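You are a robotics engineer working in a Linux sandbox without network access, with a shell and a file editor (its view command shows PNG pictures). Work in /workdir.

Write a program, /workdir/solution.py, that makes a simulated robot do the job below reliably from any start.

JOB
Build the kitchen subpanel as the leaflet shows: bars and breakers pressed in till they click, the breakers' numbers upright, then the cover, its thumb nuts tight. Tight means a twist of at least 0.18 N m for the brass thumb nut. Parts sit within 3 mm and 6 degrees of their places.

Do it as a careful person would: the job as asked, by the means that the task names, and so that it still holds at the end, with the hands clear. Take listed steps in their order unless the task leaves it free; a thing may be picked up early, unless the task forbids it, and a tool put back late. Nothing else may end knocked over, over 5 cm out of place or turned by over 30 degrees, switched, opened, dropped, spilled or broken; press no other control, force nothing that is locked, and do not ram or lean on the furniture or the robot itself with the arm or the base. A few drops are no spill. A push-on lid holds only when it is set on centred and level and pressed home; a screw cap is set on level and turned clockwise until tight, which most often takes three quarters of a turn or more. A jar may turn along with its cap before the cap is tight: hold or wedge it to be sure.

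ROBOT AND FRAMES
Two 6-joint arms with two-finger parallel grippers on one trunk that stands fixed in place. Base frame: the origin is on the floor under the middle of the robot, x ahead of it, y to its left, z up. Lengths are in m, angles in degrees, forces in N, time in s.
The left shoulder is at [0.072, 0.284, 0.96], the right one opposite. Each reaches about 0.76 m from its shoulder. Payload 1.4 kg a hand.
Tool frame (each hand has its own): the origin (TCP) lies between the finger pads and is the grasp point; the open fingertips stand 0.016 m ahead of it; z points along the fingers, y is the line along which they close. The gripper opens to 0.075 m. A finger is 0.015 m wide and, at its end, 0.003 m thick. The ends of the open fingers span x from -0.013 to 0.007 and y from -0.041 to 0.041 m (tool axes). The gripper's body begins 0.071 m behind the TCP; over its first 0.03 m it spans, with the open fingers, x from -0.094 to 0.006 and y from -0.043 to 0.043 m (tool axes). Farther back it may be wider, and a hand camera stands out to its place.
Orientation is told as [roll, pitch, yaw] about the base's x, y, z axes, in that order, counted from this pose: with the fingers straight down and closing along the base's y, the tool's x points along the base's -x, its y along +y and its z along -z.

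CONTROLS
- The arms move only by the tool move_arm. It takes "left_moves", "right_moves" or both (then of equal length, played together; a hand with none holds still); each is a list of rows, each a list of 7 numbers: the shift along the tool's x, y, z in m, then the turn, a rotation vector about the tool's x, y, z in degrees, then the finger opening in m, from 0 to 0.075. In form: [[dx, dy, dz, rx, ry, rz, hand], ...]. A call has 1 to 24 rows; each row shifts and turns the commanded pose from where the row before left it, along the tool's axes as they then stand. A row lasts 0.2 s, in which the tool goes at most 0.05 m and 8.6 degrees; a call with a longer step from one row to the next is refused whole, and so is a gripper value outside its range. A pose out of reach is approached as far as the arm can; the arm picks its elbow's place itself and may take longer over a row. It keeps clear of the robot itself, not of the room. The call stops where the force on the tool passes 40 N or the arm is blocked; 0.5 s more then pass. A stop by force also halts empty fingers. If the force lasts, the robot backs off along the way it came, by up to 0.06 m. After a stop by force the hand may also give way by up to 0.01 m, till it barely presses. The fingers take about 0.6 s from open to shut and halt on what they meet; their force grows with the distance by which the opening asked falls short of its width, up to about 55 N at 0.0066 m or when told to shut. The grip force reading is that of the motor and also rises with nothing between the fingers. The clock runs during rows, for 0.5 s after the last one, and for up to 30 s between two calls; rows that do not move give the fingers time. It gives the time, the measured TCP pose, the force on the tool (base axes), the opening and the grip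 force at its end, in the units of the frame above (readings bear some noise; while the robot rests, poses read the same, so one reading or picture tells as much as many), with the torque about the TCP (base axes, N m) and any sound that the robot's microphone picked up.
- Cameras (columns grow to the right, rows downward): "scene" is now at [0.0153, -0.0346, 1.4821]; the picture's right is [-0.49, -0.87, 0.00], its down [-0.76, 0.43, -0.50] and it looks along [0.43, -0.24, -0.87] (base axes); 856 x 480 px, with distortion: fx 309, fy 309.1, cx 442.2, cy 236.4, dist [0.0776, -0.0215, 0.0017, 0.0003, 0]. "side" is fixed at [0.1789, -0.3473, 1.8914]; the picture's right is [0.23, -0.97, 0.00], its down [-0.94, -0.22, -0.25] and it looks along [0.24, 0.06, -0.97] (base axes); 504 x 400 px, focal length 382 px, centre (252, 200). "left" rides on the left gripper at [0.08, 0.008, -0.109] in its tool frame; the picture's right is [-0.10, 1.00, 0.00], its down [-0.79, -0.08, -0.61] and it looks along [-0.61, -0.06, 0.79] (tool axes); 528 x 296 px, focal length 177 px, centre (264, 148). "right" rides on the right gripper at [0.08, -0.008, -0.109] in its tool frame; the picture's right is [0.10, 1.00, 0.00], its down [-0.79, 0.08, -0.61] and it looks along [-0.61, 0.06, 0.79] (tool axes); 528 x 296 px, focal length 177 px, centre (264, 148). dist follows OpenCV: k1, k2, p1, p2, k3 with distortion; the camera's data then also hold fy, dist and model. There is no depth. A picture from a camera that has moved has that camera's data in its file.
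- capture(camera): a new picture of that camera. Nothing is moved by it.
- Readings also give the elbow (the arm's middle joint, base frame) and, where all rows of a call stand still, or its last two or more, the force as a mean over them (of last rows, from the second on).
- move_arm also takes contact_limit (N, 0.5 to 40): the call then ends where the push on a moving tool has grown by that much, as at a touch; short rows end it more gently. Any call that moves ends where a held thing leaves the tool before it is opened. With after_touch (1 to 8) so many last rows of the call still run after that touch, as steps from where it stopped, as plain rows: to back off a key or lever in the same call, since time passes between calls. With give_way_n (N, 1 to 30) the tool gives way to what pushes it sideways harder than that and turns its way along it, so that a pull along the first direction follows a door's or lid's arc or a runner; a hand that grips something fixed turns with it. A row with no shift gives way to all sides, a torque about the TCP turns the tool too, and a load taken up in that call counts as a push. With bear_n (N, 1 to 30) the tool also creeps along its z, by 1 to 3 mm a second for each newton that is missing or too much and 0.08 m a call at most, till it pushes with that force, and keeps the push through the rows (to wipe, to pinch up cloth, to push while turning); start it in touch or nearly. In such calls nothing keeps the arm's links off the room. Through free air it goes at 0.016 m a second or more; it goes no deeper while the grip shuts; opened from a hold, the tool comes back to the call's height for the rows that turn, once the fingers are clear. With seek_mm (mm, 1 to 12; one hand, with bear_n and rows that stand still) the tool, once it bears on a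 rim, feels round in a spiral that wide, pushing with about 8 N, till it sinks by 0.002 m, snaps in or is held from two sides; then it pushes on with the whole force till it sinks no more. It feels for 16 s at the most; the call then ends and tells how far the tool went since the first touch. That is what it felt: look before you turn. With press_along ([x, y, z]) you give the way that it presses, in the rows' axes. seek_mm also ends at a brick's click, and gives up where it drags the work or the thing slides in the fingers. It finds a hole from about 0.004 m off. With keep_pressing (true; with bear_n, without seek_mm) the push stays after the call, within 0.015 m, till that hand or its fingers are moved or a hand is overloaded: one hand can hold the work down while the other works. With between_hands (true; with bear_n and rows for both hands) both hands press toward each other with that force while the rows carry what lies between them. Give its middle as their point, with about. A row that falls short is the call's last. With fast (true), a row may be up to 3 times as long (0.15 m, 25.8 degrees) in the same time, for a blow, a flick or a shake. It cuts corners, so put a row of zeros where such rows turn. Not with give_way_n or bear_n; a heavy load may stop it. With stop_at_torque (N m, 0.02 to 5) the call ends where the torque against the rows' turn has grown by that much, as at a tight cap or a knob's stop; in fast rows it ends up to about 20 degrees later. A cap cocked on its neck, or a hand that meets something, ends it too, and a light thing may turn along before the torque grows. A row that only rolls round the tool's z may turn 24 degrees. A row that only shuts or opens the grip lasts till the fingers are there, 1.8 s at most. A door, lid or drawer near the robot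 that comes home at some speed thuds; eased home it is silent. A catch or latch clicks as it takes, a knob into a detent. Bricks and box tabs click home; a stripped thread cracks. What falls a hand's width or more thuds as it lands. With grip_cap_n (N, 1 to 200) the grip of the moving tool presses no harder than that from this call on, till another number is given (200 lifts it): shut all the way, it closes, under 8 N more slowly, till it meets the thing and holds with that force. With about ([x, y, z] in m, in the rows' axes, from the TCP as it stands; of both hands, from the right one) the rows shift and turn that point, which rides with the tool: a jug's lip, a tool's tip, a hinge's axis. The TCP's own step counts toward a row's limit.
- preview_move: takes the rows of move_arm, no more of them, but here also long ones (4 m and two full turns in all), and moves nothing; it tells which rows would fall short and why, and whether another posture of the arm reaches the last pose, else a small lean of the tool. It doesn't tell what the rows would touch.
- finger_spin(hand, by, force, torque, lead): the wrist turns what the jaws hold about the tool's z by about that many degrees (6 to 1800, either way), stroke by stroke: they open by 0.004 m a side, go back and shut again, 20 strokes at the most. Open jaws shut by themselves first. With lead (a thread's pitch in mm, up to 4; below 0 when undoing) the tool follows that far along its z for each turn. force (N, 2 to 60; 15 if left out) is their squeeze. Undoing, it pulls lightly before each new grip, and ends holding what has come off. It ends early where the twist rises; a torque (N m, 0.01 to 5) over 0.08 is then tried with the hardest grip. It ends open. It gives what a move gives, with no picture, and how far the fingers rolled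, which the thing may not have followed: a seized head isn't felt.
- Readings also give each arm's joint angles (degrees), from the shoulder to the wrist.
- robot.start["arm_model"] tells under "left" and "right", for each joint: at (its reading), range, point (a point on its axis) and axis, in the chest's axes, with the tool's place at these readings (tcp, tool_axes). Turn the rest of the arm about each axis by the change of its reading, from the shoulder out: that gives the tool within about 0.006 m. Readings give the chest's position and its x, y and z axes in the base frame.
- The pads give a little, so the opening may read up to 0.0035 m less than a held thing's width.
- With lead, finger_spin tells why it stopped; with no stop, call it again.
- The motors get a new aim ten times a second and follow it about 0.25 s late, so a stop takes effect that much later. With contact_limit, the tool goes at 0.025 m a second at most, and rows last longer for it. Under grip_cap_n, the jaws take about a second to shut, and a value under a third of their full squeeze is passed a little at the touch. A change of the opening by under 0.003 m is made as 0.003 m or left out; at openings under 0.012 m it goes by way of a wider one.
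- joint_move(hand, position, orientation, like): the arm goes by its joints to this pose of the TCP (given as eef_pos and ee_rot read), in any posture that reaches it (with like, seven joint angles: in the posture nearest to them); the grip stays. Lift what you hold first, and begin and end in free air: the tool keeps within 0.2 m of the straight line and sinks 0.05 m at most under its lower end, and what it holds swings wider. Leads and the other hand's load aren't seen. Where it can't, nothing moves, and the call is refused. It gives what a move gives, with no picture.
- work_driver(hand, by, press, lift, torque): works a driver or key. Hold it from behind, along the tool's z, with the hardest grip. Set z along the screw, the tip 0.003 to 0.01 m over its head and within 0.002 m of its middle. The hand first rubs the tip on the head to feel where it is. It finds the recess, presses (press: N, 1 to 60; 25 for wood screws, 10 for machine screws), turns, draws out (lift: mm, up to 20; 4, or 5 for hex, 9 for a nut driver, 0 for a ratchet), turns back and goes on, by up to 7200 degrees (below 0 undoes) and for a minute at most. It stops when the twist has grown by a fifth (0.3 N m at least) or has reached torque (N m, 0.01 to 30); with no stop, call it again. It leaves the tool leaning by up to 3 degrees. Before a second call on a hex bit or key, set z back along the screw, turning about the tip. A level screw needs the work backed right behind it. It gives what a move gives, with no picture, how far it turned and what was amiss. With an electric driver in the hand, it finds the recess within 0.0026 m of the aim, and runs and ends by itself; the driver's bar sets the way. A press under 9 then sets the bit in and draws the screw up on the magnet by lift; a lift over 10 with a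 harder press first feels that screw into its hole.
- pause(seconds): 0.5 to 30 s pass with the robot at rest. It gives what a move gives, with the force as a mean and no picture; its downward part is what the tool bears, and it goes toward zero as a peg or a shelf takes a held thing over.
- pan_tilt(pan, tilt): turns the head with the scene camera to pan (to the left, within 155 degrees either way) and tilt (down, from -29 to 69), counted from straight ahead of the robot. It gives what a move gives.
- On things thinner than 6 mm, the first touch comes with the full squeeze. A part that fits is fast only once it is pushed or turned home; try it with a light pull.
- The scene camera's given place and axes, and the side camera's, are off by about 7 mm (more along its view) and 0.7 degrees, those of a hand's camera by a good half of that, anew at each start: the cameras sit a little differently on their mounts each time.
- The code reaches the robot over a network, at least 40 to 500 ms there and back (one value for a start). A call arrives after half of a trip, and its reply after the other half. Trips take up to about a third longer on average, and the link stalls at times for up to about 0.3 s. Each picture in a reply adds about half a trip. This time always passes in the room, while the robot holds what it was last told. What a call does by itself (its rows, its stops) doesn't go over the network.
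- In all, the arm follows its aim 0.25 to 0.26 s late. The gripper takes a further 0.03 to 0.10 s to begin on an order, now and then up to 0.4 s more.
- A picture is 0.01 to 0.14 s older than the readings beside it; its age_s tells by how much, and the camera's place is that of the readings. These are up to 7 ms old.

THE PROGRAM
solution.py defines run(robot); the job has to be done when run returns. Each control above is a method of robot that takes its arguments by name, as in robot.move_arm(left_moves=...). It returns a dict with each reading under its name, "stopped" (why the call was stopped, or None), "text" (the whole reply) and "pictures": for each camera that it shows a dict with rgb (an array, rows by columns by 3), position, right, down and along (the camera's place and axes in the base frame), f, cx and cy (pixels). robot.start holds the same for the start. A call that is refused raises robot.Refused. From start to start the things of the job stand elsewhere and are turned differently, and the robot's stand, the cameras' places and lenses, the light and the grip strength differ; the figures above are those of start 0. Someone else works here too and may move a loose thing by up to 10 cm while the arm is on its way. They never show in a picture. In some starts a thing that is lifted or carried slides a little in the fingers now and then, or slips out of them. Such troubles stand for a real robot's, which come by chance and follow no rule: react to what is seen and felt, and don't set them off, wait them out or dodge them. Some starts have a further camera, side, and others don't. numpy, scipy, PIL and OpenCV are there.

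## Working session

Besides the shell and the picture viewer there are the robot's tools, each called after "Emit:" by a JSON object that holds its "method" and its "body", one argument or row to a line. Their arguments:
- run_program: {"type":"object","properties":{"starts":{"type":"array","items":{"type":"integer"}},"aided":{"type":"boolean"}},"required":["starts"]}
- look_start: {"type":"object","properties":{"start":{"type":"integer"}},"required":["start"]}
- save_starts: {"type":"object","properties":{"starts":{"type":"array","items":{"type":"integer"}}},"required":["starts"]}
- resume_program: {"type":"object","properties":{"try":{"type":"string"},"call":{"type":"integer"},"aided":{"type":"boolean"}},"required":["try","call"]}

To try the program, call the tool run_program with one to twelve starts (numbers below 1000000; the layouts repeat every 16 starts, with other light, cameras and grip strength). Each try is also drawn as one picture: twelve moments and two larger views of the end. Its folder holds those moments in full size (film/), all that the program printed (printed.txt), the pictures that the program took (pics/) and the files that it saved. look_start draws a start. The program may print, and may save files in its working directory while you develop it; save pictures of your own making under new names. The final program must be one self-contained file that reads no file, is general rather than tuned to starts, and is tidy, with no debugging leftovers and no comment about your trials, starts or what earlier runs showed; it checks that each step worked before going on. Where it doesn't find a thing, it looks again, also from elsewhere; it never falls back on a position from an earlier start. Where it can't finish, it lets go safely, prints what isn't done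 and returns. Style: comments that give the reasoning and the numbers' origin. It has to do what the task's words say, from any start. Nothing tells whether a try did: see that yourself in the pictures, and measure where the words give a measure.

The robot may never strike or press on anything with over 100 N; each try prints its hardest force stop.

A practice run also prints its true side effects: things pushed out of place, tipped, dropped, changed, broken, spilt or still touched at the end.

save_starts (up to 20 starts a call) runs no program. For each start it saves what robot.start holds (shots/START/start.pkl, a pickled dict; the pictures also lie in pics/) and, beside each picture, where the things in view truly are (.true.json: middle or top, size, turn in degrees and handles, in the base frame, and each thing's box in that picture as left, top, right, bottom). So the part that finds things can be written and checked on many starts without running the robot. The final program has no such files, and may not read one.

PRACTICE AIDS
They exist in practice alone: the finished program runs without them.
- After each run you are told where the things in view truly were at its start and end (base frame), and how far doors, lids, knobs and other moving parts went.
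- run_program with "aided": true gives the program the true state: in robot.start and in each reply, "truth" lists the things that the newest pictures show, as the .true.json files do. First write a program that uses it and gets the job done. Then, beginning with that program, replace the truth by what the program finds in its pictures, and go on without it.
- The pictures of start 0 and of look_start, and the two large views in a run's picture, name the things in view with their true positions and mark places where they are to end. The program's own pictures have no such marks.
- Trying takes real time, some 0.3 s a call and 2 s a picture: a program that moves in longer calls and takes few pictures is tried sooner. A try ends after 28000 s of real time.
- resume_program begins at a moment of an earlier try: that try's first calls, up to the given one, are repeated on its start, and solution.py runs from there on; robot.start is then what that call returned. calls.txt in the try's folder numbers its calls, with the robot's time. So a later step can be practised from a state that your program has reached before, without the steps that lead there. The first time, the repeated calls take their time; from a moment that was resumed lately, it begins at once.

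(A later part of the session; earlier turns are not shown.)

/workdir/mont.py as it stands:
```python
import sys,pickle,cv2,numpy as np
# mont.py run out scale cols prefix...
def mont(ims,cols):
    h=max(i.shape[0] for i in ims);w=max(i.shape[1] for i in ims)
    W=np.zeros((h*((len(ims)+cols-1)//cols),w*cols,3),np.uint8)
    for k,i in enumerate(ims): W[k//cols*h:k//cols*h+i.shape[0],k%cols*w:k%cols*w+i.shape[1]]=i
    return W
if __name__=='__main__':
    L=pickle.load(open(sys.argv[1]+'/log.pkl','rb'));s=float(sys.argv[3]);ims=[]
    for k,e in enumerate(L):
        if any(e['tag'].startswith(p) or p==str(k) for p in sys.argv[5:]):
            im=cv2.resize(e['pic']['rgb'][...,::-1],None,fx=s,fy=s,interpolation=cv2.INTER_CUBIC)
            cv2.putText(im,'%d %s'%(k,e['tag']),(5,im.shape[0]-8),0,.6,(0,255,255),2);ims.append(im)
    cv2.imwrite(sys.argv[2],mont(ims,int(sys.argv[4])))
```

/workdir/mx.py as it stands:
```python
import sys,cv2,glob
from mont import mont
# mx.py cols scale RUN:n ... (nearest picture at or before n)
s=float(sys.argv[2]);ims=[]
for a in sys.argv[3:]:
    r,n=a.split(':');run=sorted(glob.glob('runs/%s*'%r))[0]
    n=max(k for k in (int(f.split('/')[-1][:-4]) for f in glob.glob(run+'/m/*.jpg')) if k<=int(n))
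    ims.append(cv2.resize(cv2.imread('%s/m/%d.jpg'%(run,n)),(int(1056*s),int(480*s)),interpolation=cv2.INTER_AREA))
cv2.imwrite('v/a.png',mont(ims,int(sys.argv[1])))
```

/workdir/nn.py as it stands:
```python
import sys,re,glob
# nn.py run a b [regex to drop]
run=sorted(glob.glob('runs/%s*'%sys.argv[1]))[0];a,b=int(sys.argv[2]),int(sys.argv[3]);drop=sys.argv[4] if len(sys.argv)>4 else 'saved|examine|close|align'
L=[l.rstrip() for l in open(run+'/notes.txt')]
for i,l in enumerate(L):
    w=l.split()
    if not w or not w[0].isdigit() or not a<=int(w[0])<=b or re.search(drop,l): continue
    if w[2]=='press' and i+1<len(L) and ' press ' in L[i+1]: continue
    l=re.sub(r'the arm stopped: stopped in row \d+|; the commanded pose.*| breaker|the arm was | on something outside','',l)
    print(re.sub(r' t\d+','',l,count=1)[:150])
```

```bash
cd /workdir && cat src/cell.py && cat src/edges.py
```

```text
from colours import *
from devlog import *  #dev


class Thing:
    """A part: its pose T (None: not known), and whether it is fitted."""

    def __init__(self, name, T=None):
        self.name, self.T, self.home = name, T, False
        self.lead = 0.0  # by how much the pictures so far favour this way to lie over the next best
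        self.strayed, self.pulled = False, 0  # whether it has been lost, and how often it has been dragged
        self.pressed, self.turned = 0, 0  # how often it has been pressed again, and by how many degrees screwed down
        self.mishaps = 0.0  # per grasp: how much went wrong with it or one like it

    kind = property(lambda self: KINDS[self.name])
    shape = property(lambda self: self.kind.shape)
    middle = property(lambda self: apply(self.T, self.kind.middle))
    resting = property(lambda self: self.kind.resting(self.T))

    def blame(self, g, amount):
        """Makes grasp number g dearer, and those within some 30 degrees and 2 cm of it."""
        tools = self.kind.tools[:, :3] / (1, 1, 1, 0.03)
        self.mishaps = self.mishaps + amount * np.exp(-2 * ((tools - tools[g]) ** 2).sum((1, 2)))


def planar(T, shift, turn, tip=0.0):
    """Prior spread (columns of a twist in T's axes) of a thing that rests on a level face."""
    R = T[:3, :3].T
    return np.block([[R * (shift, shift, tip * 0.03), np.zeros((3, 3))], [np.zeros((3, 3)), R * (tip, tip, turn)]])


def diagonal(*roots):
    return scipy.linalg.block_diag(*roots)


def loose(shift, turn):
    return np.diag([shift] * 3 + [rad(turn)] * 3)


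class Cell:
    """The robot, what is known of the bench, and the moves and looks that all steps are made of."""

    def __init__(self, robot):
        self.robot, self.box, self.things, self.bench_colours = Listener(robot), None, [], {}
        self.arms = [Arm(self.robot, "left"), Arm(self.robot, "right")]
        # The thing in a hand, and the tool's pose in that thing's frame: as last seen, and as it was gripped.
        self.held = self.grasp = self.anchor = None
        self.down, self.slid = None, False  # the way its weight pulled when it was lifted (tool axes), and whether it followed
        self.arm, self.origin = self.arms[0], None  # the arm that moved last, and where it took the thing
        self.phantoms = []  # where a closer look showed that a thing is not

    foot = property(lambda self: inv(self.grasp)[:3, 3])
    clicked = property(lambda self: [t for t in self.things if t.home and t.name.endswith(("bar", "breaker"))])

    def solids(self, *without):
        top = [block("bench", (1000 * BENCH_FRONT, 250), 950, (-50, 0))]
        return [(top, self.box), (BOX_SOLID, self.box), (TRUNK, np.eye(4))] + [([b], self.box) for b in FURNISHINGS] + [
            (t.kind.blocks, t.T) for t in self.things if t.T is not None and t is not self.held and t not in without]

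    def balls(self, arm):
        balls = hand_balls(arm.width)
        if self.held and arm.load:
            load = apply(inv(self.grasp), lattice(self.held.shape.low, self.held.shape.high, 0.025))
            balls = np.r_[balls, np.c_[load, np.zeros(len(load))]]
        return balls

    def park(self, arm):
        goal = rad([65 if arm.hand == "left" else -65, -10, 10, -8, 0, 0])
        if np.abs(arm.joints() - goal).max() > rad(10):
            if self.box is None:
                arm.follow([np.r_[arm.joints()[0], goal[1:]], goal])
            else:
                self.travel(arm, goal)

    def travel(self, arm, goal, vias=()):
        """Goes to these joint angles by way of the others, with the other arm out of the way."""
        if abs(goal[0] - rad(65 if arm.hand == "left" else -65)) > 1e-9:
            self.park(self.arms[1 - self.arms.index(arm)])
        self.arm, arm.fix = arm, np.eye(4)
        marks = [arm.joints(), *vias, goal]
        legs = [route(arm, start, end, self.solids(), self.balls(arm)) for start, end in zip(marks, marks[1:])]
        if None not in legs:
            arm.follow(sum(legs, []))
        elif vias:
            self.travel(arm, goal)
        else:
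            raise Setback("no clear way for the arm")

    def viewpoint(self, arm, target, eye, roll=None, room=0.029):
        """Joint angles that bring the camera near the eye point, with the target above the fingers in its picture."""
        rng = np.random.default_rng(0)
        eyes = eye + rng.normal(size=(6000, 3)) * rng.uniform(0, 0.12, (6000, 1))
        sight = target - eyes
        sight /= np.linalg.norm(sight, axis=1, keepdims=True)
        right = np.cross(rng.normal(size=sight.shape), sight)
        right /= np.linalg.norm(right, axis=1, keepdims=True)
        T = pose(eyes, np.stack([right, np.cross(sight, right), sight], -1) @ rot(0, rad(-21))) @ inv(arm.mount)
        joints, spare = arm.solve(T)
        cost = np.linalg.norm(eyes - eye, axis=1) + 0.03 * strain(joints, spare) + 0.01 * np.abs(joints[:, 4])
        cost += 0.01 * np.abs(joints[:, 5]) if roll is None else 0.05 * np.abs(joints[:, 5] - roll)
        order = np.argsort(cost)[:min(300, np.isfinite(cost).sum())]
        balls = self.balls(arm)
        clear = order[clearance(apply(T[order], balls[:, :3]), balls[:, 3], self.solids() + self.unseen()) > room]
        return joints[clear[0]] if len(clear) else None

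    def unseen(self):
        """Till all things are found, the whole bench counts as covered to the height of the tallest."""
        known = self.things and all(t.T is not None for t in self.things)
        return [] if known else [([block("bench", 250, 950, (0, 105))], self.box)]

    def scene(self, cam=None, arm=None):
        """All placed things as (shape, pose), the box first, and the Things that go with them."""
        if self.held and arm:
            self.held.T = cam.T @ inv(arm.mount) @ inv(self.grasp)
        placed = [t for t in self.things if t.T is not None and (arm or t is not self.held)]
        return [(BOX, self.box)] + [(t.shape, t.T) for t in placed], [None] + placed

    def locate(self, arm, cam, shift=0.003, turn=0.5):
        """Corrects the camera's pose by the box and what is fixed in it, if enough of that shows."""
        shapes, things = self.scene(cam, arm)
        guess = cam.T
        fit = Fit(cam, shapes, [k for k, t in enumerate(things) if t is None or t.home], [], loose(shift, turn), BENCH)
        self.last_locate = (fit.count, max(fit.share[0], fit.borne), fit.x * 1e3, fit.share[0], fit.borne)  #dev
        if fit.count < 150 or max(fit.share[0], fit.borne) < 0.4:
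            cam.T = guess
            return None
        arm.learn(cam.T, fit.spread)
        arm.believe(cam.T)
        return fit

    def calibrate(self, arm):
        """Four views of the box from different postures give the camera's mount and the joints' offsets."""
        side, views = 1 if arm.hand == "left" else -1, []
        for dx, dy, height, roll in ((-0.15, 0.1, 0.32, 0), (-0.05, 0.15, 0.27, 70), (-0.2, 0, 0.24, -60), (0, 0.05, 0.29, 0)):
            joints = self.viewpoint(arm, apply(self.box, (0, 0, 0.03)), apply(self.box, (dx, side * dy, height)), side * rad(roll))
            if joints is not None:
                self.travel(arm, joints)
                views.append((arm.picture(), arm.read, arm.play))
        arm.mount = true_mount(arm.hand, [v[0] for v in views], arm.width)
        for k, (cam, arm.read, arm.play) in enumerate(views):
            arm.fix = np.eye(4)
            cam.T = arm.tool() @ arm.mount
            hide_gripper(cam, arm.mount, arm.width)
            self.locate(arm, cam, *((0.015, 2.5) if k == 0 else (0.007, 1.2)))
        return [v[0] for v in views]

    def refit(self, arm, cam, thing, shift=0.004, turn=4, tip=0.0):
        """Refines the pose of a resting thing in a picture. Returns the share of its edges that were found."""
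        shapes, things = self.scene(cam, arm)
        k = things.index(thing)
        fit = Fit(cam, shapes, [k], [k], diagonal(np.zeros((6, 0)), planar(thing.T, shift, rad(turn), rad(tip))), BENCH)
        thing.T = fit.things[k][1]
        return fit
from shapes import *


def sample(image, uv):
    """Bilinear samples of an image at pixel positions."""
    flat = np.asarray(uv, np.float32).reshape(-1, 2)
    padded = np.zeros(((len(flat) // 1024 + 1) * 1024, 2), np.float32)
    padded[:len(flat)] = flat
    out = cv2.remap(image, padded.reshape(-1, 1024, 2), None, cv2.INTER_LINEAR, borderMode=cv2.BORDER_REPLICATE)
    return out.reshape(len(padded), -1)[:len(flat)].reshape(uv.shape[:-1] + image.shape[2:])


class Edges:
    """The visible edge points of some of the things in a picture, and how they move with the poses."""

    def __init__(self, cam, things, tracked, bench):
        eye, found = cam.T[:3, 3], []
        for k in tracked:
            shape, T = things[k]
            P, D, owner = shape.edges(apply(inv(T), eye))
            found.append((P, apply(T, P), D @ T[:3, :3].T, np.full(len(P), k), owner))
        P, X, D, which, owner = (np.concatenate(v) for v in zip(*found))
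        Q = apply(inv(cam.T), X)
        uv = cam.pixels(Q)
        t = cam.project(X + 0.001 * D) - uv
        length = np.linalg.norm(t, axis=1) + 1e-9
        ok = (Q[:, 2] > 0.03) & (uv > 3).all(1) & (uv < (cam.w - 4, cam.h - 4)).all(1)
        ok &= length > 0.3 * 0.001 * cam.f[0] / np.maximum(Q[:, 2], 0.03)
        ok[ok] = sample(cam.hidden, uv[ok]) == 0
        rays = X[ok] - eye
        reach = np.linalg.norm(rays, axis=1)
        ok[ok] = cast(eye, rays / reach[:, None], things, bench)[0] > reach - 0.0008
        self.cam, self.things = cam, things
        self.P, self.Q, self.uv, self.which, self.owner = P[ok], Q[ok], uv[ok], which[ok], owner[ok]
        self.tangent = t[ok] / length[ok, None]
        self.normal = self.tangent[:, ::-1] * (-1, 1)
        self.count = len(self.uv)
        if self.count:
            sides, paints = [], []
            for s in (-0.6, 0.6):
                _, paint, up, _ = cast(eye, cam.rays(self.uv + s * self.normal), things, bench)
                sides.append(lit(paint, up)), paints.append(paint)
            self.paints, self.sides = np.array(paints).T, np.stack(sides, 1)
            # Light changes a face's brightness by a third or so, its hue hardly: trust the hue part of a contrast more.
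            contrast = sides[1] - sides[0]
            grey = contrast.mean(1, keepdims=True)
            doubt = 0.3 * np.hypot(sides[0].mean(1), sides[1].mean(1))[:, None]
            trust = grey ** 2 / (grey ** 2 + doubt ** 2)
            expected = 2.5 * (contrast - grey) + grey * trust
            size = np.linalg.norm(expected, axis=1, keepdims=True) + 1e-6
            self.expected, self.sure = expected / size, (size ** 2 / (size ** 2 + 15 ** 2))[:, 0]
            self.sure[(self.paints == PAINTS.index("nut")).any(1)] = 0

    def slopes(self, moved):
        """Pixels across each edge per twist: six columns for the camera, then six for each moved thing."""
        g = np.stack([((self.cam.pixels(self.Q + 1e-5 * e) - self.uv) * self.normal).sum(1) / 1e-5 for e in np.eye(3)], 1)
        columns = [-g, -np.cross(self.Q, g)]
        for k in moved:
            h = g @ (self.cam.T[:3, :3].T @ self.things[k][1][:3, :3]) * (self.which == k)[:, None]
            columns += [h, np.cross(self.P, h)]
        return np.concatenate(columns, 1)

    def responses(self, reach):
        """How much the picture looks like each edge at half-pixel steps across it."""
        s = np.arange(-2 * reach - 2, 2 * reach + 3) / 2
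        at = self.uv[:, None] + s[:, None] * self.normal[:, None]
        lines = [sample(self.cam.image, at + k * self.tangent[:, None]) for k in (-1.2, 0, 1.2)]
        profile = sum(lines) / 3
        g = (profile[:, 3:-1] - profile[:, 1:-3]) * 0.6 + (profile[:, 4:] - profile[:, :-4]) * 0.2
        lengthwise = np.linalg.norm((lines[2] - lines[0])[:, 2:-2], axis=2) / 2.4
        g = 2 * g - g.mean(2, keepdims=True)
        size = np.linalg.norm(g, axis=2)
        signed = np.maximum((g * self.expected[:, None]).sum(2), 0)
        strength = self.sure[:, None] * signed + (1 - self.sure[:, None]) * 0.7 * size
        strength *= size ** 2 / (size ** 2 + 3 * lengthwise ** 2 + 1)
        outside = (at < 0).any(2) | (at > (self.cam.w - 1, self.cam.h - 1)).any(2) | (sample(self.cam.hidden, at) > 0)
        strength[outside[:, 2:-2]] = 0
        return strength

    def peaks(self, reach):
        """Per edge: the offset (pixels) of the best nearby response, and a weight from 0 to 1 for its clearness."""
        r = self.responses(reach + 1)
        mid = r[:, 1:-1]
        s = (np.arange(mid.shape[1]) - (mid.shape[1] - 1) / 2) / 2
        score = np.where((mid >= r[:, :-2]) & (mid > r[:, 2:]), mid / (mid + 12) * np.exp(-0.5 * (s / (0.6 * reach)) ** 2), 0)
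        k, rows = score.argmax(1), np.arange(self.count)
        a, b, c = r[rows, k], r[rows, k + 1], r[rows, k + 2]
        offset = s[k] + 0.25 * (a - c) / np.minimum(a - 2 * b + c, -1e-6)
        good = score[rows, k] > 0
        return np.where(good, offset, 0), good * b * b / (b * b + 8 ** 2)


def search(table, slopes, mean, root, rng):
    """The twist mean + root @ z, z standard normal, that puts the edges on the best responses."""
    table = table / (table + 10)
    peak = np.maximum(table - cv2.blur(table, (13, 1)), 0)
    gain = 1 / np.sqrt(len(table)) * 6
    A, b, rows = (2 * slopes @ root).T.astype(np.float32), 2 * slopes @ mean + (table.shape[1] - 1) / 2, np.arange(len(table))
    pixels = np.sqrt((A ** 2).mean(1)) / 2 + 1e-6
    # Directions that move the edges alike are mixed, so that the steps stay even in the picture.
    spread, axes = np.linalg.eigh(A @ A.T / 4 / len(table))
    z = np.r_[np.zeros((1, len(pixels))), rng.normal(size=(3000, len(pixels)))]
    for blur in (3.0, 2.2, 1.6, 1.2, 0.8, 0.6, 0.4):
        smooth = np.pad(cv2.GaussianBlur(peak, (0, 1), blur * 1.5) * (1 + blur), ((0, 0), (1, 1)))
        cells = np.clip(z.astype(np.float32) @ A + (b + 1.5).astype(np.float32), 0, smooth.shape[1] - 1).astype(np.int32)
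        score = gain * smooth.ravel()[cells + rows * smooth.shape[1]].sum(1) - 0.5 * (z * z).sum(1)
        best = z[np.argsort(-score)[:60]]
        steps = rng.normal(size=(1200, len(pixels))) * np.minimum(0.4 * blur / np.sqrt(np.abs(spread) + 1e-9), 0.3) @ axes.T
        z = np.r_[best, np.tile(best, (20, 1)) + steps]
    return mean + root @ best[0]


class Fit:
    """Moves the camera and the moved things (indices) till the tracked things' edges lie on the picture's.

    root: the prior's spread; the twists of camera and things are root @ z with z standard normal."""

    def __init__(self, cam, things, tracked, moved, root, bench, wide=True):
        rng = np.random.default_rng(0)
        start, self.things = (cam.T, list(things)), list(things)
        # The share of each thing's edges, and of them all, that the picture bears out.
        self.x, self.count, self.share, self.borne = np.zeros(len(root)), 0, np.zeros(len(things)), 0.0
        self.spread = root @ root.T
        for stage, reach in enumerate(([None, None] if wide else [3]) + [2, 2, 1.5]):
            e = Edges(cam, self.things, tracked, bench)
            if e.count < 8:
                break
            J = e.slopes(moved)
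            if reach is None:
                some = rng.permutation(e.count)[:500]
                width = int(np.clip(3 * np.percentile(np.linalg.norm(J @ root, axis=1), 80), 3, 30))
                if stage == 1 and np.abs(J @ self.x).max() < 4:
                    continue
                self.x = self.x + search(e.responses(width)[some].astype(np.float32), J[some], -self.x, root, rng)
            else:
                offset, clear = e.peaks(reach)
                A, b, x = J @ root, offset + J @ self.x, self.x
                for scale in (0.5 * reach, 0.35 * reach, 0.3 * reach):
                    miss = b - J @ x
                    w = clear / (1 + (miss / scale) ** 2) ** 2
                    # Neighbouring points share their errors: count each as good to one pixel only.
                    H = A.T @ (A * w[:, None]) + np.eye(A.shape[1])
                    x = root @ np.linalg.solve(H, A.T @ (w * b))
                self.x, self.spread, self.count, self.edges = x, root @ np.linalg.solve(H, root.T), e.count, e
                self.miss, self.weight = b - J @ x, w
                hit = clear * (np.abs(self.miss) < 1)
                self.borne = hit.mean()
                self.share = np.bincount(e.which, hit, len(things)) / np.maximum(np.bincount(e.which, minlength=len(things)), 1)
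            cam.T = start[0] @ twist(self.x[:6])
            for n, k in enumerate(moved):
                self.things[k] = (things[k][0], things[k][1] @ twist(self.x[6 * n + 6:6 * n + 12]))
```

```bash
cd /workdir && python mx.py 2 2 044_start94:113 044_start94:116 044_start94:128 044_start78:84 2>&1 | tail -3; ls runs/044_start94/m | head -50; python nn.py 044_start78 60 110 'watch|saved|travel' | cut -c1-200 | head -30
```

```text
102.jpg
109.jpg
113.jpg
116.jpg
123.jpg
128.jpg
142.jpg
155.jpg
170.jpg
184.jpg
198.jpg
212.jpg
224.jpg
230.jpg
235.jpg
240.jpg
245.jpg
252.jpg
256.jpg
259.jpg
266.jpg
270.jpg
273.jpg
280.jpg
284.jpg
287.jpg
294.jpg
299.jpg
311.jpg
317.jpg
322.jpg
327.jpg
332.jpg
340.jpg
343.jpg
347.jpg
350.jpg
357.jpg
361.jpg
364.jpg
371.jpg
375.jpg
378.jpg
385.jpg
390.jpg
398.jpg
403.jpg
408.jpg
413.jpg
418.jpg
75 aligned [0.4 -0.8 5.3 -0.1 -0.3 0.2]
78 down [-0.5 -1.1 -3.7 0.0 0.4 0.1] [-0.6 -0.7 -5.2 0.3 0.5 0.1] [1.5 -1.5 1.9 0.0 -0.1 0.0]
84 cover [0.0 0.0 0.0 0.0 0.0 0.0] [0.40 0.40] [] T[1.0 0.0 0.2]
87 cover [0.0 0.0 0.0 0.0 0.0 0.0] [0.37 0.37] [] T[1.0 0.0 0.2]
87 NOT FAST cover
94 find cover True 1 [1 1 64 0 -0 -0]
98 cover [0.0 0.0 0.0 0.0 0.0 0.0] [0.39 0.39] [] T[1.0 0.0 0.2]
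101 cover [0.0 0.0 0.0 0.0 0.0 0.0] [0.38 0.38] [] T[1.0 0.0 0.2]
101 NOT FAST cover
108 find cover True 1 [2 1 64 0 -0 -0]
```

View /workdir/v/a.png

```text
read_image /workdir/v/a.png failed: ret.returncode=1, ret.stderr=b'convert: the picture is 4224x1920 pixels; each side may be at most 4096\n'
```

```bash
cd /workdir && python mx.py 2 0.7 044_start94:113 044_start94:116 044_start94:128 044_start78:84 2>&1 | tail -3; cat src/devlog.py
```

```text
"""Development only: notes and marked-up pictures."""
from colours import *
import os,time,resource
class D: robot=None;n=0;f=None
def six(T): return np.r_[T[:3,3]*1e3,np.degrees(logm(T[:3,:3]))]
def fmt(v,n=1): return '['+' '.join('%.*f'%(n,x) for x in np.ravel(v))+']'
def mmd(v): return fmt(np.asarray(v)*[1e3,1e3,1e3,57.3,57.3,57.3])
def note(*a,loud=False):
    s='%d t%.0f '%(D.robot.n,D.robot.last['t']) if D.robot else ''
    s+=' '.join(map(str,a))
    if D.robot is None or loud: print(s,flush=True)
    if D.robot:
        D.f=D.f or open('notes.txt','w');D.f.write(s+'\n');D.f.flush()
def truly(C,thing,T):
    """truth minus belief (mm), box-relative, for the nearest true thing of that kind in the last picture"""
    tr=getattr(D.robot,'truth',None) if D.robot else None
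    if not tr: return ''
    bx=TRUEBOX(C);m=apply(bx@inv(C.box)@T,thing.kind.middle)
    c=[np.array(t['centre'])-m for t in tr if thing.name.split()[0] in t['name'] and 'centre' in t]
    return 'T'+fmt(min(c,key=np.linalg.norm)*1e3) if c else ''
def TRUEBOX(C): return pose((*(C.box[:2,3]/.05).round()*.05,.73))
def show(cell,cam,poses=(),thing=None,arm=None):
    if D.robot is None: return
    shapes=[(BOX,cell.box)]+[(t.shape,t.T) for t in cell.things if t.T is not None and t is not thing]+[(thing.shape,T) for T in poses]
    e=Edges(cam,shapes,range(len(shapes)),BENCH)
    im=cv2.resize(cam.rgb[:240,:,::-1] if cam.name!='scene' else cam.rgb[...,::-1],None,fx=2,fy=2,interpolation=cv2.INTER_CUBIC);im=(255*(im/255.)**.7).astype('uint8')
    for u,w in zip(e.uv,e.which): cv2.circle(im,tuple(((u+.5)*16-4).round().astype(int)),5,(255,0,255) if w>=len(shapes)-len(poses) else (0,255,0),-1,cv2.LINE_AA,3)
    cv2.putText(im,str(D.robot.n),(5,im.shape[0]-8),0,.7,(0,255,255),2)
    os.makedirs('m',exist_ok=True);cv2.imwrite('m/%d.jpg'%D.robot.n,im)
def save(C,name):
    import pickle
    r=C.robot;C.robot=None;C.ledger=r.latched
    for a in C.arms: a.robot=None
    os.makedirs('c',exist_ok=True);pickle.dump(C,open('c/%d.cell'%D.robot.n,'wb'));note('saved',name,'cpu %.0f rss %d'%(time.process_time(),resource.getrusage(0).ru_maxrss/1024))
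    C.robot=r
    for a in C.arms: a.robot=r
def snap(C,tag):
    import pickle
    r=C.robot
    if D.robot is None: return
    C.robot=None
    for a in C.arms: a.robot=None
    with open('snap.pk','ab') as f: pickle.dump((D.robot.n,tag,pickle.dumps(C)),f)
    C.robot=r
    for a in C.arms: a.robot=r
def restore(robot,run,n):
    import pickle
    C=pickle.load(open('/workdir/runs/%s/c/%d.cell'%(run,n),'rb'));robot.n=n;C.robot=robot=Listener(robot);robot.latched=C.__dict__.get('ledger',len(C.clicked))
    for t in C.things: t.__dict__.setdefault('pressed',0);t.__dict__.setdefault('turned',0)
    for a in C.arms: a.robot=robot;a.wound=np.zeros(6)
    for t in C.things: t.__dict__.setdefault('lead',0.);t.__dict__.setdefault('pulled',0);t.__dict__.setdefault('strayed',False)
    C.__dict__.setdefault('arm',C.arms[0]);C.__dict__.setdefault('origin',None);C.__dict__.setdefault('slid',False)
    return C
def restof(k,T): return 'USSEEX'[int(np.argmax(k.rests[:,2,:3]@T[2,:3]))]
def desc(t,steps):
    k=t.kind;o=restof(k,t.T)+fmt(t.middle[:2]*1e3,0)
    for a,g,A,B in steps:
        lean=lambda T:np.degrees(np.arccos(np.clip(-(T@k.tools[g])[2,2],-1,1)))
        o+='-%s%s%.0f/%.0f-%s'%(a.hand[0],'xyz'[np.abs(k.tools[g][:3,1]).argmax()],lean(A),lean(B),restof(k,B))
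    return o
def crashed():
    import traceback,sys
    e=sys.exc_info();D.crashes=getattr(D,'crashes',0)+1
    if D.crashes>3: raise TimeoutError
    return repr(e[1])[:100]+' '+' '.join('%s:%d'%(f.name,f.lineno) for f in traceback.extract_tb(e[2])[1:])
```

View /workdir/v/a.png

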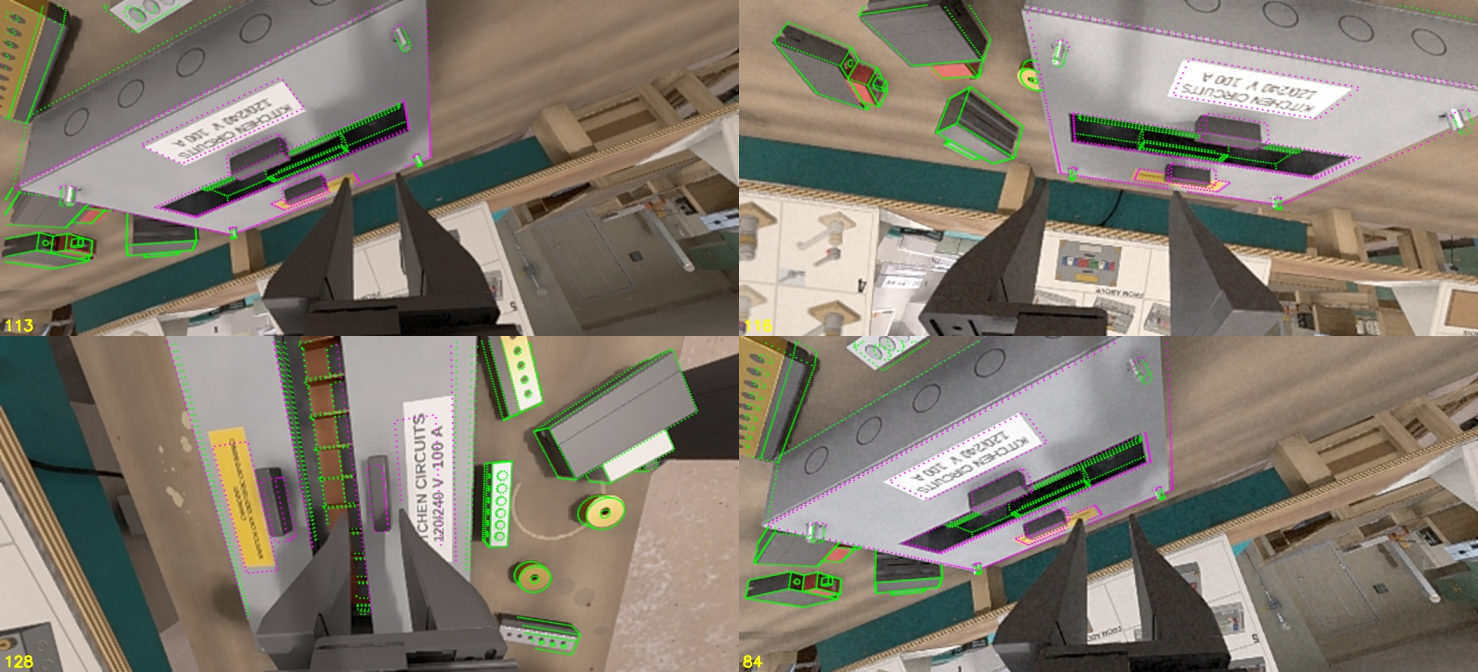

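```bash
cd /workdir && cat heldset.py tclose.py; cat src/arm.py
```

```text
import sys,os,pickle,glob
os.environ['OPENBLAS_NUM_THREADS']='1'
sys.path[:0]=['/workdir/src','/workdir']
from work import *
import dev
cv2.setNumThreads(1)
def load(blob,e):
    C=pickle.loads(blob);[t.__dict__.setdefault('lead',0.) for t in C.things];arm=C.arms[e['cam']=='right'];arm.robot=dev.Replay(e);return C,arm,arm.picture()
def truth_in_tool(C,arm,cam,e):
    """true centre in the tool frame, whether the box was located"""
    ok=C.locate(arm,cam) is not None;t=C.held;tool=arm.tool();m=apply(tool@inv(C.anchor),t.kind.middle)
    c=[apply(C.box@inv(TRUEBOX(C)),x['centre']) for x in e['truth'] if t.name.split()[0] in x['name'] and 'centre' in x]
    return (apply(inv(tool),min(c,key=lambda c:np.linalg.norm(c-m))) if c else None),ok
if __name__=='__main__':
    out=[]
    for f in sorted(glob.glob('data/held_*.pk')):
        for pics in pickle.load(open(f,'rb')):
            G=None;cs=[]
            for blob,e in pics:
                C,arm,cam=load(blob,e);G=C.anchor if G is None else G;C.anchor=G
                c,ok=truth_in_tool(C,arm,cam,e)
                if c is not None: cs.append((e['n'],c-apply(inv(G),C.held.kind.middle),ok,-arm.tool()[2,:3]))
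            if cs:
                out.append((f[-5:-3],C.held.name,G,cs))
                good=[c for c in cs if c[2]] or cs;d=good[0][1]
                if np.hypot(d[0],d[2])>.0055: print(f[-5:-3],cs[0][0],C.held.name[:5],'xyz'[np.abs(G[:3,1]).argmax()],' '.join(fmt(c[1]*1e3,0)+'?'*(not c[2]) for c in cs[:3]),'g0',fmt(-(C.held.T@G)[2,[0,2]],1),'g',fmt(cs[0][3][[0,2]],1),'pad-mid',fmt((apply(inv(G),C.held.kind.middle)-PAD)[[0,2]]*1e3,0))
    pickle.dump(out,open('data/heldtruth.pk','wb'));print(len(out))
def snaps(run):
    S={};f=open(glob.glob('runs/%s*/snap.pk'%run)[0],'rb')
    while True:
        try: n,tag,b=pickle.load(f);S[n]=b
        except Exception: return S
from heldset import *
from cl import ents
run='043_start73';S=snaps(run);n=max(S)
e=[e for e in ents(run) if e['n']==n][0]
C,arm,cam=load(S[n],e);t=[t for t in C.things if t.T is not None];t=min(t,key=lambda t:np.linalg.norm(t.middle-arm.tool()[:3,3]))
print(t.name,look_closely(C,arm,t))
from parts import *

# Joint 1 has this much slack between motor and link.
SLACK = rad([0.15, 0, 0, 0, 0, 0])
# The joints' stiffness (N m a radian), from pressing on the bench, and how far each may jump when it breaks loose.
STIFFNESS, JUMP = np.array([85, 80, 80, 11.5, 11.5, 11]), rad([0.08, 0.3, 0.3, 0.1, 0.1, 0.1])
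SUBSETS = np.indices((2,) * 6).reshape(6, -1).T.astype(bool)


def friction(q):
    """How far friction holds each joint behind its command. That of joints 2 and 4 grows with the weight they bear."""
    fore, hand = q[1] + q[2], q[1] + q[2] + q[3]
    load = 0.98 * np.sin(q[1]) + 0.54 * np.cos(fore) + 0.13 * np.sin(fore) - 0.19 * np.sin(hand)
    return rad([0.16, 0.12 + 0.5 * abs(load), 0.38, 0.17 + 0.3 * abs(np.sin(hand)), 0.35, 0.3])


class Setback(Exception):
    """A step did not go as meant; what is held has to be put down, and the bench looked at anew."""


class Stopped(Setback):
    """The robot ended a move early."""


class Listener:
    """The robot, with a count of the latches that hold: each snaps as it takes and pops as it lets go."""

    def __init__(self, robot):
        self.robot, self.start, self.Refused, self.latched = robot, robot.start, robot.Refused, 0

    def __getattr__(self, control):
        def call(**arguments):
            reply = getattr(self.robot, control)(**arguments)
            self.latched += str(reply.get("heard")).count("snap") - str(reply.get("heard")).count("pop")
            return reply
        return call


class Arm:
    """One arm: turns its readings into true poses, and true poses into rows of move_arm."""

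    def __init__(self, robot, hand):
        self.robot, self.hand, self.mount = robot, hand, mount(hand)
        # Unknown and learnt from pictures: six joint offsets and the shift of the arm's base.
        self.bias, self.doubt = np.zeros(9), np.diag(np.r_[rad([2.0] * 6), [0.015] * 3] ** 2)
        self.fix, self.play = np.eye(4), np.zeros(6)
        self.load = 0.0  # the opening at which the fingers hold something
        self.wound = np.zeros(6)  # what the command has been moved on by without the tool following
        self.read = self.aim = reading(robot.start, hand)
        self.take(robot.start)
        self.opening = min(self.width, 0.075)

    def take(self, reply):
        read = reading(reply, self.hand)
        self.play = np.clip(self.play + read - self.read, -SLACK, SLACK)
        self.read, self.reply, self.width = read, reply, reply[self.hand + "_gripper_width"]
        self.force = np.array(reply.get(self.hand + "_mean force", reply[self.hand + "_ft_force"]))

    def joints(self):
        return self.read - self.play + self.bias[:6]

    def place(self, joints):
        return self.fix @ pose(self.bias[6:]) @ forward(self.hand, joints)

    def tool(self):
        return self.place(self.joints())

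    def solve(self, T):
        return inverse(self.hand, inv(self.fix @ pose(self.bias[6:])) @ T)

    def picture(self):
        cam = Camera(self.robot, self.hand)
        cam.T = self.tool() @ self.mount
        hide_gripper(cam, self.mount, self.width)
        return cam

    def learn(self, eye, spread):
        """Kalman update of the bias from a camera pose that a picture of the box gave."""
        def expected(bias):
            return pose(bias[6:]) @ forward(self.hand, self.read - self.play + bias[:6]) @ self.mount

        def gap(A, B):
            return np.r_[(inv(A) @ B)[:3, 3], logm(A[:3, :3].T @ B[:3, :3])]

        T = expected(self.bias)
        J = np.array([gap(T, expected(self.bias + 1e-5 * e)) / 1e-5 for e in np.eye(9)]).T
        # What constant offsets don't explain: about 1 mm and 0.2 degrees.
        S = J @ self.doubt @ J.T + spread + np.diag(np.r_[[0.001] * 3, rad([0.2] * 3)] ** 2)
        K = self.doubt @ J.T @ np.linalg.inv(S)
        self.bias, self.doubt = self.bias + K @ gap(T, eye), self.doubt - K @ S @ K.T

    def believe(self, eye):
        """Takes a camera pose seen in a picture as the truth for the moves close by."""
        fix = eye @ inv(self.tool() @ self.mount) @ self.fix
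        # Rebuilt from its angles, since rounding errors would grow from picture to picture.
        self.fix = pose(fix[:3, 3], expm(logm(fix[:3, :3])))

    def rows(self, joints, shift, turn):
        """How many rows of this shift (m) and turn (degrees) each step between the joint angles takes."""
        T = forward(self.hand, joints)
        D = inv(T[:-1]) @ T[1:]
        return np.maximum(np.linalg.norm(D[:, :3, 3], axis=1) / shift, np.linalg.norm(logm(D[:, :3, :3]), axis=1) / rad(turn))

    def follow(self, joints, speed=0.2, touch=False, bend=0.0, turning=37, **options):
        """Runs through true joint angles at this speed (m/s) and turning (degrees/s) at most.

        With touch, the way may end against something."""
        way = np.array([self.joints()] + list(joints))
        fine = np.concatenate([way[:1]] + [np.linspace(a, b, 25)[1:] for a, b in zip(way, way[1:])])
        # Near full stretch a short step of the tool is a long one of the elbow, which then overshoots.
        elbow = np.abs(np.diff(fine[:, 2])) / rad(5 if touch else 9)
        rows = np.r_[0, np.cumsum(np.maximum(self.rows(fine, 0.2 * speed, 0.2 * turning), elbow) + 1e-9)]
        marks = np.linspace(0, rows[-1], int(rows[-1]) + 2)
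        way = np.stack([np.interp(marks, rows, column) for column in fine.T], 1)
        # Each moving joint is led by its friction and slack; one that is to stay keeps its command, if that is in bounds.
        lead, aims, band = np.zeros(6), [self.aim], friction(self.read)
        for k in range(1, len(way)):
            step = way[min(k + 1, len(way) - 1)] - way[k - 1]
            lead = np.where(np.abs(step) > rad(0.06), np.sign(step), lead)
            stay = self.read + np.clip(self.aim - self.read, -band, band) + way[k] - way[0]
            aims.append(bend + np.where(lead == 0, stay, way[k] - self.bias[:6] + lead * (friction(way[k]) + SLACK)))
        self.drive(aims, lead, touch, **options)
        self.wound = np.zeros(6)

    def drive(self, aims, lead, touch=False, **options):
        """Runs the aims, and then works out where the command stands: it drifts by about 0.3 mm per root of mm moved."""
        before = self.read
        self.command(aims, **options)
        band, moved = friction(self.read), self.read - before
        # In free air each joint is inside its friction band, and one that has moved as it was led is near the edge.
        lag = np.clip(aims[-1] - self.read, -band, band)
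        lag += 0.6 * (moved * lead > rad(0.12)) * (lead * band - lag)
        self.aim = aims[-1] if touch else self.read + lag
        self.wound = self.wound + aims[-1] - self.aim

    def command(self, aims, shift=0.048, **options):
        """Sends joint aims as rows, split to stay within this shift and within what move_arm takes (0.05 m, 8.6 degrees)."""
        pieces = self.rows(np.array(aims), shift, 8.3).astype(int) + 1
        T = forward(self.hand, np.concatenate([aims[:1]] + [np.linspace(a, b, n + 1)[1:] for a, b, n in zip(aims, aims[1:], pieces)]))
        self.send([[*D[:3, 3], *np.degrees(logm(D[:3, :3])), self.opening] for D in inv(T[:-1]) @ T[1:]], **options)

    def send(self, moves, **options):
        for k in range(0, len(moves), 24):
            self.take(self.robot.move_arm(**{self.hand + "_moves": np.array(moves[k:k + 24], float).tolist()}, **options))
            stop = self.reply["stopped"] or next((key for key in self.reply if "out of reach" in key), None)
            if stop:
                self.aim = self.read
                raise Stopped(stop)
            if self.width < self.load - 0.004:
                raise Setback("the fingers lost their hold")

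    def line(self, *poses, speed=0.1, touch=False, bend=0.0):
        """Moves the tool along straight lines through true poses."""
        steps, start = [], self.tool()
        for T in poses:
            shift, turn = T[:3, 3] - start[:3, 3], logm(start[:3, :3].T @ T[:3, :3])
            n = int(max(np.linalg.norm(shift) / 0.01, np.linalg.norm(turn) / rad(4))) + 1
            steps += [pose(start[:3, 3] + shift * k / n, start[:3, :3] @ expm(turn * k / n)) for k in range(1, n + 1)]
            start = T
        self.follow(self.solve(np.array(steps))[0], speed, touch, bend)

    def nudge(self, J, want):
        """One short move by want, to which the joints add J per radian. Returns what it was expected to bring.

        Turning a joint round takes its command through the friction band, and that way adds drift. So of all subsets
        of the joints the one with the least expected miss moves."""
        band, shifts, best = friction(self.read), jacobian(self.hand, self.read)[:3], (np.inf,)
        for subset in SUBSETS[1:]:
            A = J * subset
            step = np.linalg.solve(A.T @ A + 1e-4 * np.eye(6), A.T @ want)
            lead = np.sign(step) * subset
            extra = subset * (lead * (band + SLACK) - self.play - self.aim + self.read)
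            cost = ((J @ step - want) ** 2).sum() + 2e-4 * min(np.linalg.norm(shifts @ (step + extra)), 0.02)
            cost += ((0.2 * J * extra) ** 2 + (A * JUMP) ** 2).sum()
            if cost < best[0]:
                best = cost, step, extra, lead
        self.drive(np.linspace(self.aim, self.aim + best[1] + best[2], 3), best[3])
        return J @ best[1]

    def settle(self, T, within, about, height=0.25, turn=0.04, tries=4):
        """Short moves till a point of the tool is where it would be at T. Returns the miss that is left.

        Joint 2 has by far the most friction, so a miss along its arc counts only by the factor height, a turn by turn."""
        J, weights = jacobian(self.hand, self.joints(), about), np.diag([1, 1, height, turn, turn, turn])
        weights[:2, 2] = -J[:2, 1] / J[2, 1]
        if tries and np.linalg.norm(weights @ offset(self.tool(), T, about)) > 0.008:
            self.line(T)
        miss = weights @ offset(self.tool(), T, about)
        for _ in range(tries):
            if np.linalg.norm(miss) < within:
                break
            before, expected = miss, self.nudge(weights @ J, miss)
            miss = weights @ offset(self.tool(), T, about)
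            if (before - miss) @ expected > 0.35 * expected @ expected:
                self.wound = np.zeros(6)
            elif (np.abs(self.wound) > 2 * friction(self.read) + rad(0.3)).any():
                # More than friction holds the arm back: it touches something.
                self.aim = self.aim + self.wound
                self.relax()
                break
        return np.linalg.norm(miss)

    def over(self, T, height, about):
        """The pose from which joint 2 alone lowers a point of the tool by this height to where it is at T."""
        joints = self.solve(T)[0]
        joints[1] += height / jacobian(self.hand, joints, about)[2, 1]
        return self.place(joints)

    def bend(self, force, about):
        """How far the command has to lie beyond the joints for a point of the tool to bear with this force."""
        return np.asarray(force, float) @ jacobian(self.hand, self.joints(), about)[:3] / STIFFNESS

    def lower(self, T, about):
        """Sinks by joint 2 alone till a point of the tool is as low as at T, or bears on something. Returns the readings due.

        It isn't known how much of its friction band the command has yet to cross, so no step is longer than the way left."""
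        lever, band, arm_moves = jacobian(self.hand, self.joints(), about)[2, 1], friction(self.read)[1], False
        for _ in range(5):
            left, aim = offset(self.tool(), T, about)[2] / lever, self.aim.copy()
            if left < rad(0.1):
                break
            aim[1] += left
            self.command([self.aim, aim, aim], 0.006)
            share = 1 - offset(self.tool(), T, about)[2] / lever / left
            stuck, arm_moves = arm_moves and share < 0.4, arm_moves or share * left > rad(0.15)
            if arm_moves:
                aim[1] = self.read[1] + band if share > 0.6 else max(aim[1], self.read[1] + band)
            self.aim = aim
            if stuck or aim[1] > self.read[1] + 3 * band:
                break
        return self.read + np.eye(6)[1] * offset(self.tool(), T, about)[2] / lever

    def towards(self, T, about, free):
        """The tool's pose after those shifts of a point and turns (base axes) towards pose T for which free is 1."""
        miss, point = offset(self.tool(), T, about) * free, apply(self.tool(), about)
        return pose(point + miss[:3], expm(miss[3:])) @ pose(-point) @ self.tool()

    def slide(self, poses, about, free):
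        """Moves on in touch through the poses. Each step adds all that is missing to the command, which makes up for rubbing."""
        for T in poses:
            aim = self.aim + self.solve(self.towards(T, about, free))[0] - self.joints()
            self.command([self.aim, aim], 0.004)
            self.aim = aim

    def push(self, forces, about, joints, speed=0.05):
        """Sets the command off from these joint readings so that a point of the tool bears with each of the forces in turn."""
        aims = list(joints + self.bend(np.atleast_2d(forces), about) + friction(joints) * np.eye(6)[1])
        self.command([self.aim] + aims + aims[-1:] * 2, 0.2 * speed)
        self.aim = aims[-1]

    def relax(self):
        """Takes the command back to where the tool is, so that it doesn't spring when it comes free."""
        band = friction(self.read) / 2
        self.drive([self.aim, self.read + np.clip(self.aim - self.read, -band, band)], np.zeros(6), True)
        self.wound = np.zeros(6)

    def grip(self, opening, **options):
        self.opening, self.load = float(np.clip(opening, 0, 0.075)), 0.0
        self.send([[0] * 6 + [self.opening]], **options)
```

```bash
cd /workdir && python nn.py 044_start110 95 330 'saved|travel' | cut -c1-220 | head -120
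```

```text
96 watch [-0.8 0.6 -3.0 0.0 0.2 -0.1] held 0.93 [-0.5 0.0 0.3 -0.1 0.7 0.0]  634 0.51 T[0.5 0.3 1.2]
96 aligned [1.7 -0.4 7.0 -0.3 -0.7 -0.1]
100 down [0.0 0.3 1.1 0.1 0.3 -0.2] [-0.6 0.3 -0.7 0.2 0.7 -0.2] [1.0 -0.1 3.3 0.2 0.6 -0.1]
101 spiral 0.002 [1.2 1.2 -4.8 0.4 0.2 -0.0]
103 watch [1.1 -0.6 -0.0 0.1 -0.2 0.0] held 0.94 [-0.5 0.0 0.3 0.1 0.8 -0.1]  563 0.43 T[-0.1 0.6 1.3]
107 cover [0.0 0.0 0.0 0.0 0.0 0.0] [0.39 0.39] [] T[1.0 0.0 0.2]
110 cover [1.5 0.2 -0.2 0.1 0.2 0.1] [0.43 0.43] [np.float64(0.001694935552935954)] T[-0.5 -0.1 0.5]
110 next thumb nut 7.7 0.0
110 plan thumb nut U[378 84]-ly40/40-U
115 examine thumb nut [1.51 1.51] [0.76 0.78] [521] 1 True [1 1 0 -0 -0 -106] lead 0.25
115 close located 294 0.72 [3.3 -0.6 0.6] [-0.3 0.1 -0.2]
122 gripped [1.3 -0.8 0.6 -0.7 -1.3 0.0] w 24.8 of 26.0, open 46 [0 0 20]
123 carry to 23 6.5
125 watch [4.5 -0.8 27.1 -0.9 -2.1 -0.1] held 0.94 [-0.2 -0.0 -0.2 -0.1 0.5 0.1]  973 0.57 T[3.8 -1.4 -0.2]
130 watch [0.7 -0.7 0.5 0.4 -0.4 1.7] held 0.93 [-0.2 -0.0 -0.3 -0.1 -0.2 0.1]  962 0.57 T[3.9 -1.1 -0.0]
134 down [2.4 -0.5 7.3 0.5 -0.8 1.9] [3.2 -0.7 6.6 0.4 -0.9 1.9] [3.3 -0.7 7.7 0.4 -1.0 1.8]
134 felt -0.7 elev 19
141 aim 0 T[4.0 -3.0 1.5]
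146 down [2.7 -1.0 8.3 -0.3 -0.7 -0.3] [3.8 -1.0 7.9 -0.3 -0.9 -0.3] [3.6 -1.1 9.1 -0.3 -0.9 -0.3]
150 aim 0.0025 T[2.0 -3.0 3.5]
154 down [-2.4 0.2 8.8 1.0 1.1 -1.3] [-2.8 -0.3 8.2 1.0 1.2 -1.3] [-3.4 0.7 8.7 1.3 1.2 -1.2]
162 aim -0.0025 T[6.0 -3.0 -0.5]
168 down [3.4 -0.5 3.1 -0.6 -0.2 1.3] [4.2 -0.7 4.1 -0.6 -0.3 1.3] [3.9 -0.6 4.8 -0.6 -0.2 1.3]
174 watch [0.2 -1.0 2.0 -0.6 1.9 -1.2] held 0.87 [-0.1 -0.1 -0.4 -0.0 -0.7 0.0]  1037 0.57 T[3.4 -1.3 -0.5]
180 down [5.0 -2.0 2.3 -0.5 1.7 -1.5] [4.9 -2.0 2.2 -0.5 1.7 -1.5] [4.6 -1.9 3.4 -0.5 1.9 -1.5]
180 felt -5.0 elev 18
184 aim 0 T[9.0 -3.0 0.5]
188 down [2.1 -0.5 7.9 0.8 1.3 -0.3] [2.7 -0.7 7.0 0.9 1.4 -0.5] [2.7 -0.9 8.2 0.9 1.6 -0.5]
195 aim 0.0025 T[10.0 -3.0 2.5]
200 down [5.9 -0.7 6.5 1.2 1.9 -0.5] [6.8 -0.9 6.6 1.2 1.9 -0.5] [7.1 -0.9 7.6 1.2 1.9 -0.5]
207 aim -0.0025 T[12.0 -3.0 1.5]
211 down [0.9 0.3 7.6 0.5 2.1 0.6] [3.4 -0.1 6.7 0.5 1.7 0.6] [4.9 -0.4 7.6 0.4 1.2 0.6]
218 watch [2.3 -1.3 3.5 -0.1 -4.0 -1.3] held 0.81 [0.2 0.0 0.5 -0.0 2.2 0.0]  1006 0.56 T[2.7 -1.5 -2.0]
223 watch [-1.3 0.5 -4.2 0.1 1.8 1.4] held 0.83 [0.5 0.0 -0.2 0.1 -3.1 -0.0]  988 0.48 T[3.5 -1.3 -0.4]
227 watch [-0.7 0.7 -3.1 0.6 1.5 0.3] held 0.88 [0.5 -0.0 -0.3 0.0 -3.2 -0.0]  1007 0.50 T[3.0 -1.4 -0.4]
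233 down [4.1 0.3 3.0 0.7 0.7 -0.0] [5.4 1.0 2.3 0.5 0.7 -0.1] [6.7 1.7 3.8 0.5 0.6 -0.2]
233 felt -4.6 elev 18
241 aim 0 T[9.0 -3.0 2.5]
246 down [2.9 -1.2 7.2 0.2 -0.8 -1.1] [5.1 -1.8 7.1 0.1 -1.0 -1.1] [6.9 -2.1 8.5 0.1 -1.6 -1.0]
252 aim 0.0025 T[6.0 -2.0 0.5]
259 down [8.0 -2.5 5.7 -0.4 -2.2 -0.1] [9.1 -2.8 6.9 -0.3 -2.5 0.0] [9.1 -4.7 8.3 -0.5 -2.6 -0.2]
266 aim -0.0025 T[12.0 -4.0 5.5]
271 down [3.5 -1.4 7.0 -0.3 -1.5 0.9] [3.6 -1.2 7.2 -0.3 -1.5 1.0] [4.3 -1.3 9.4 -0.3 -1.6 1.0]
272 SETBACK thumb nut the nut doesn't find its stud
274 carry to 10 4.8
276 watch [8.2 -3.6 32.6 0.3 -0.8 -0.2] held 0.67 [0.8 0.0 0.2 0.0 -3.3 -0.0]  423 0.55 T[0.7 -3.1 -2.1]
282 down [-1.8 0.7 1.1 -0.5 0.1 0.1] [-1.6 1.0 0.4 -0.5 0.2 0.1] [-1.1 0.2 1.5 -0.8 -0.1 0.3]
284 next thumb nut 7.7 0.0
284 plan thumb nut U[489 285]-ly40/40-U
287 examine thumb nut [1.42] [0.79] [524] 0 True [-4 0 0 0 0 -0] lead 0.25
287 close located 413 0.71 [0.9 -0.5 2.5] [0.2 0.1 0.3]
291 gripped [1.0 -1.5 -0.2 0.1 0.4 0.1] w 24.4 of 26.0, open 46 [0 0 20]
292 carry to 11 5.9
294 watch [1.9 0.5 27.1 0.1 -2.5 -0.1] held 0.89 [-0.9 -0.0 -0.7 -0.0 -0.2 0.0]  1018 0.57 T[2.4 -0.5 -0.1]
299 watch [2.1 -1.0 1.9 0.9 -2.0 1.9] held 0.87 [-1.0 -0.0 -0.7 -0.0 0.0 0.0]  922 0.57 T[0.6 -0.7 0.5]
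304 watch [-2.1 0.5 -2.7 1.3 -0.9 2.0] held 0.90 [-1.0 -0.0 -0.7 -0.0 0.0 0.0]  999 0.56 T[1.8 -0.1 0.1]
309 watch [2.3 -0.2 -0.3 1.6 -2.0 1.1] held 0.88 [-1.0 -0.0 -0.7 -0.0 0.1 0.0]  940 0.50 T[1.5 -0.4 0.7]
314 down [6.2 -0.3 3.2 1.8 -2.4 1.0] [6.1 -0.1 2.9 1.9 -2.2 1.1] [6.3 0.0 4.1 1.9 -2.3 1.1]
314 felt -4.3 elev 20
321 aim 0 T[7.0 -2.0 0.5]
326 down [3.0 -0.3 10.3 0.2 -2.4 -0.2] [3.2 -0.3 10.6 0.2 -2.4 -0.2] [3.8 -0.4 12.1 0.2 -2.6 -0.2]
```

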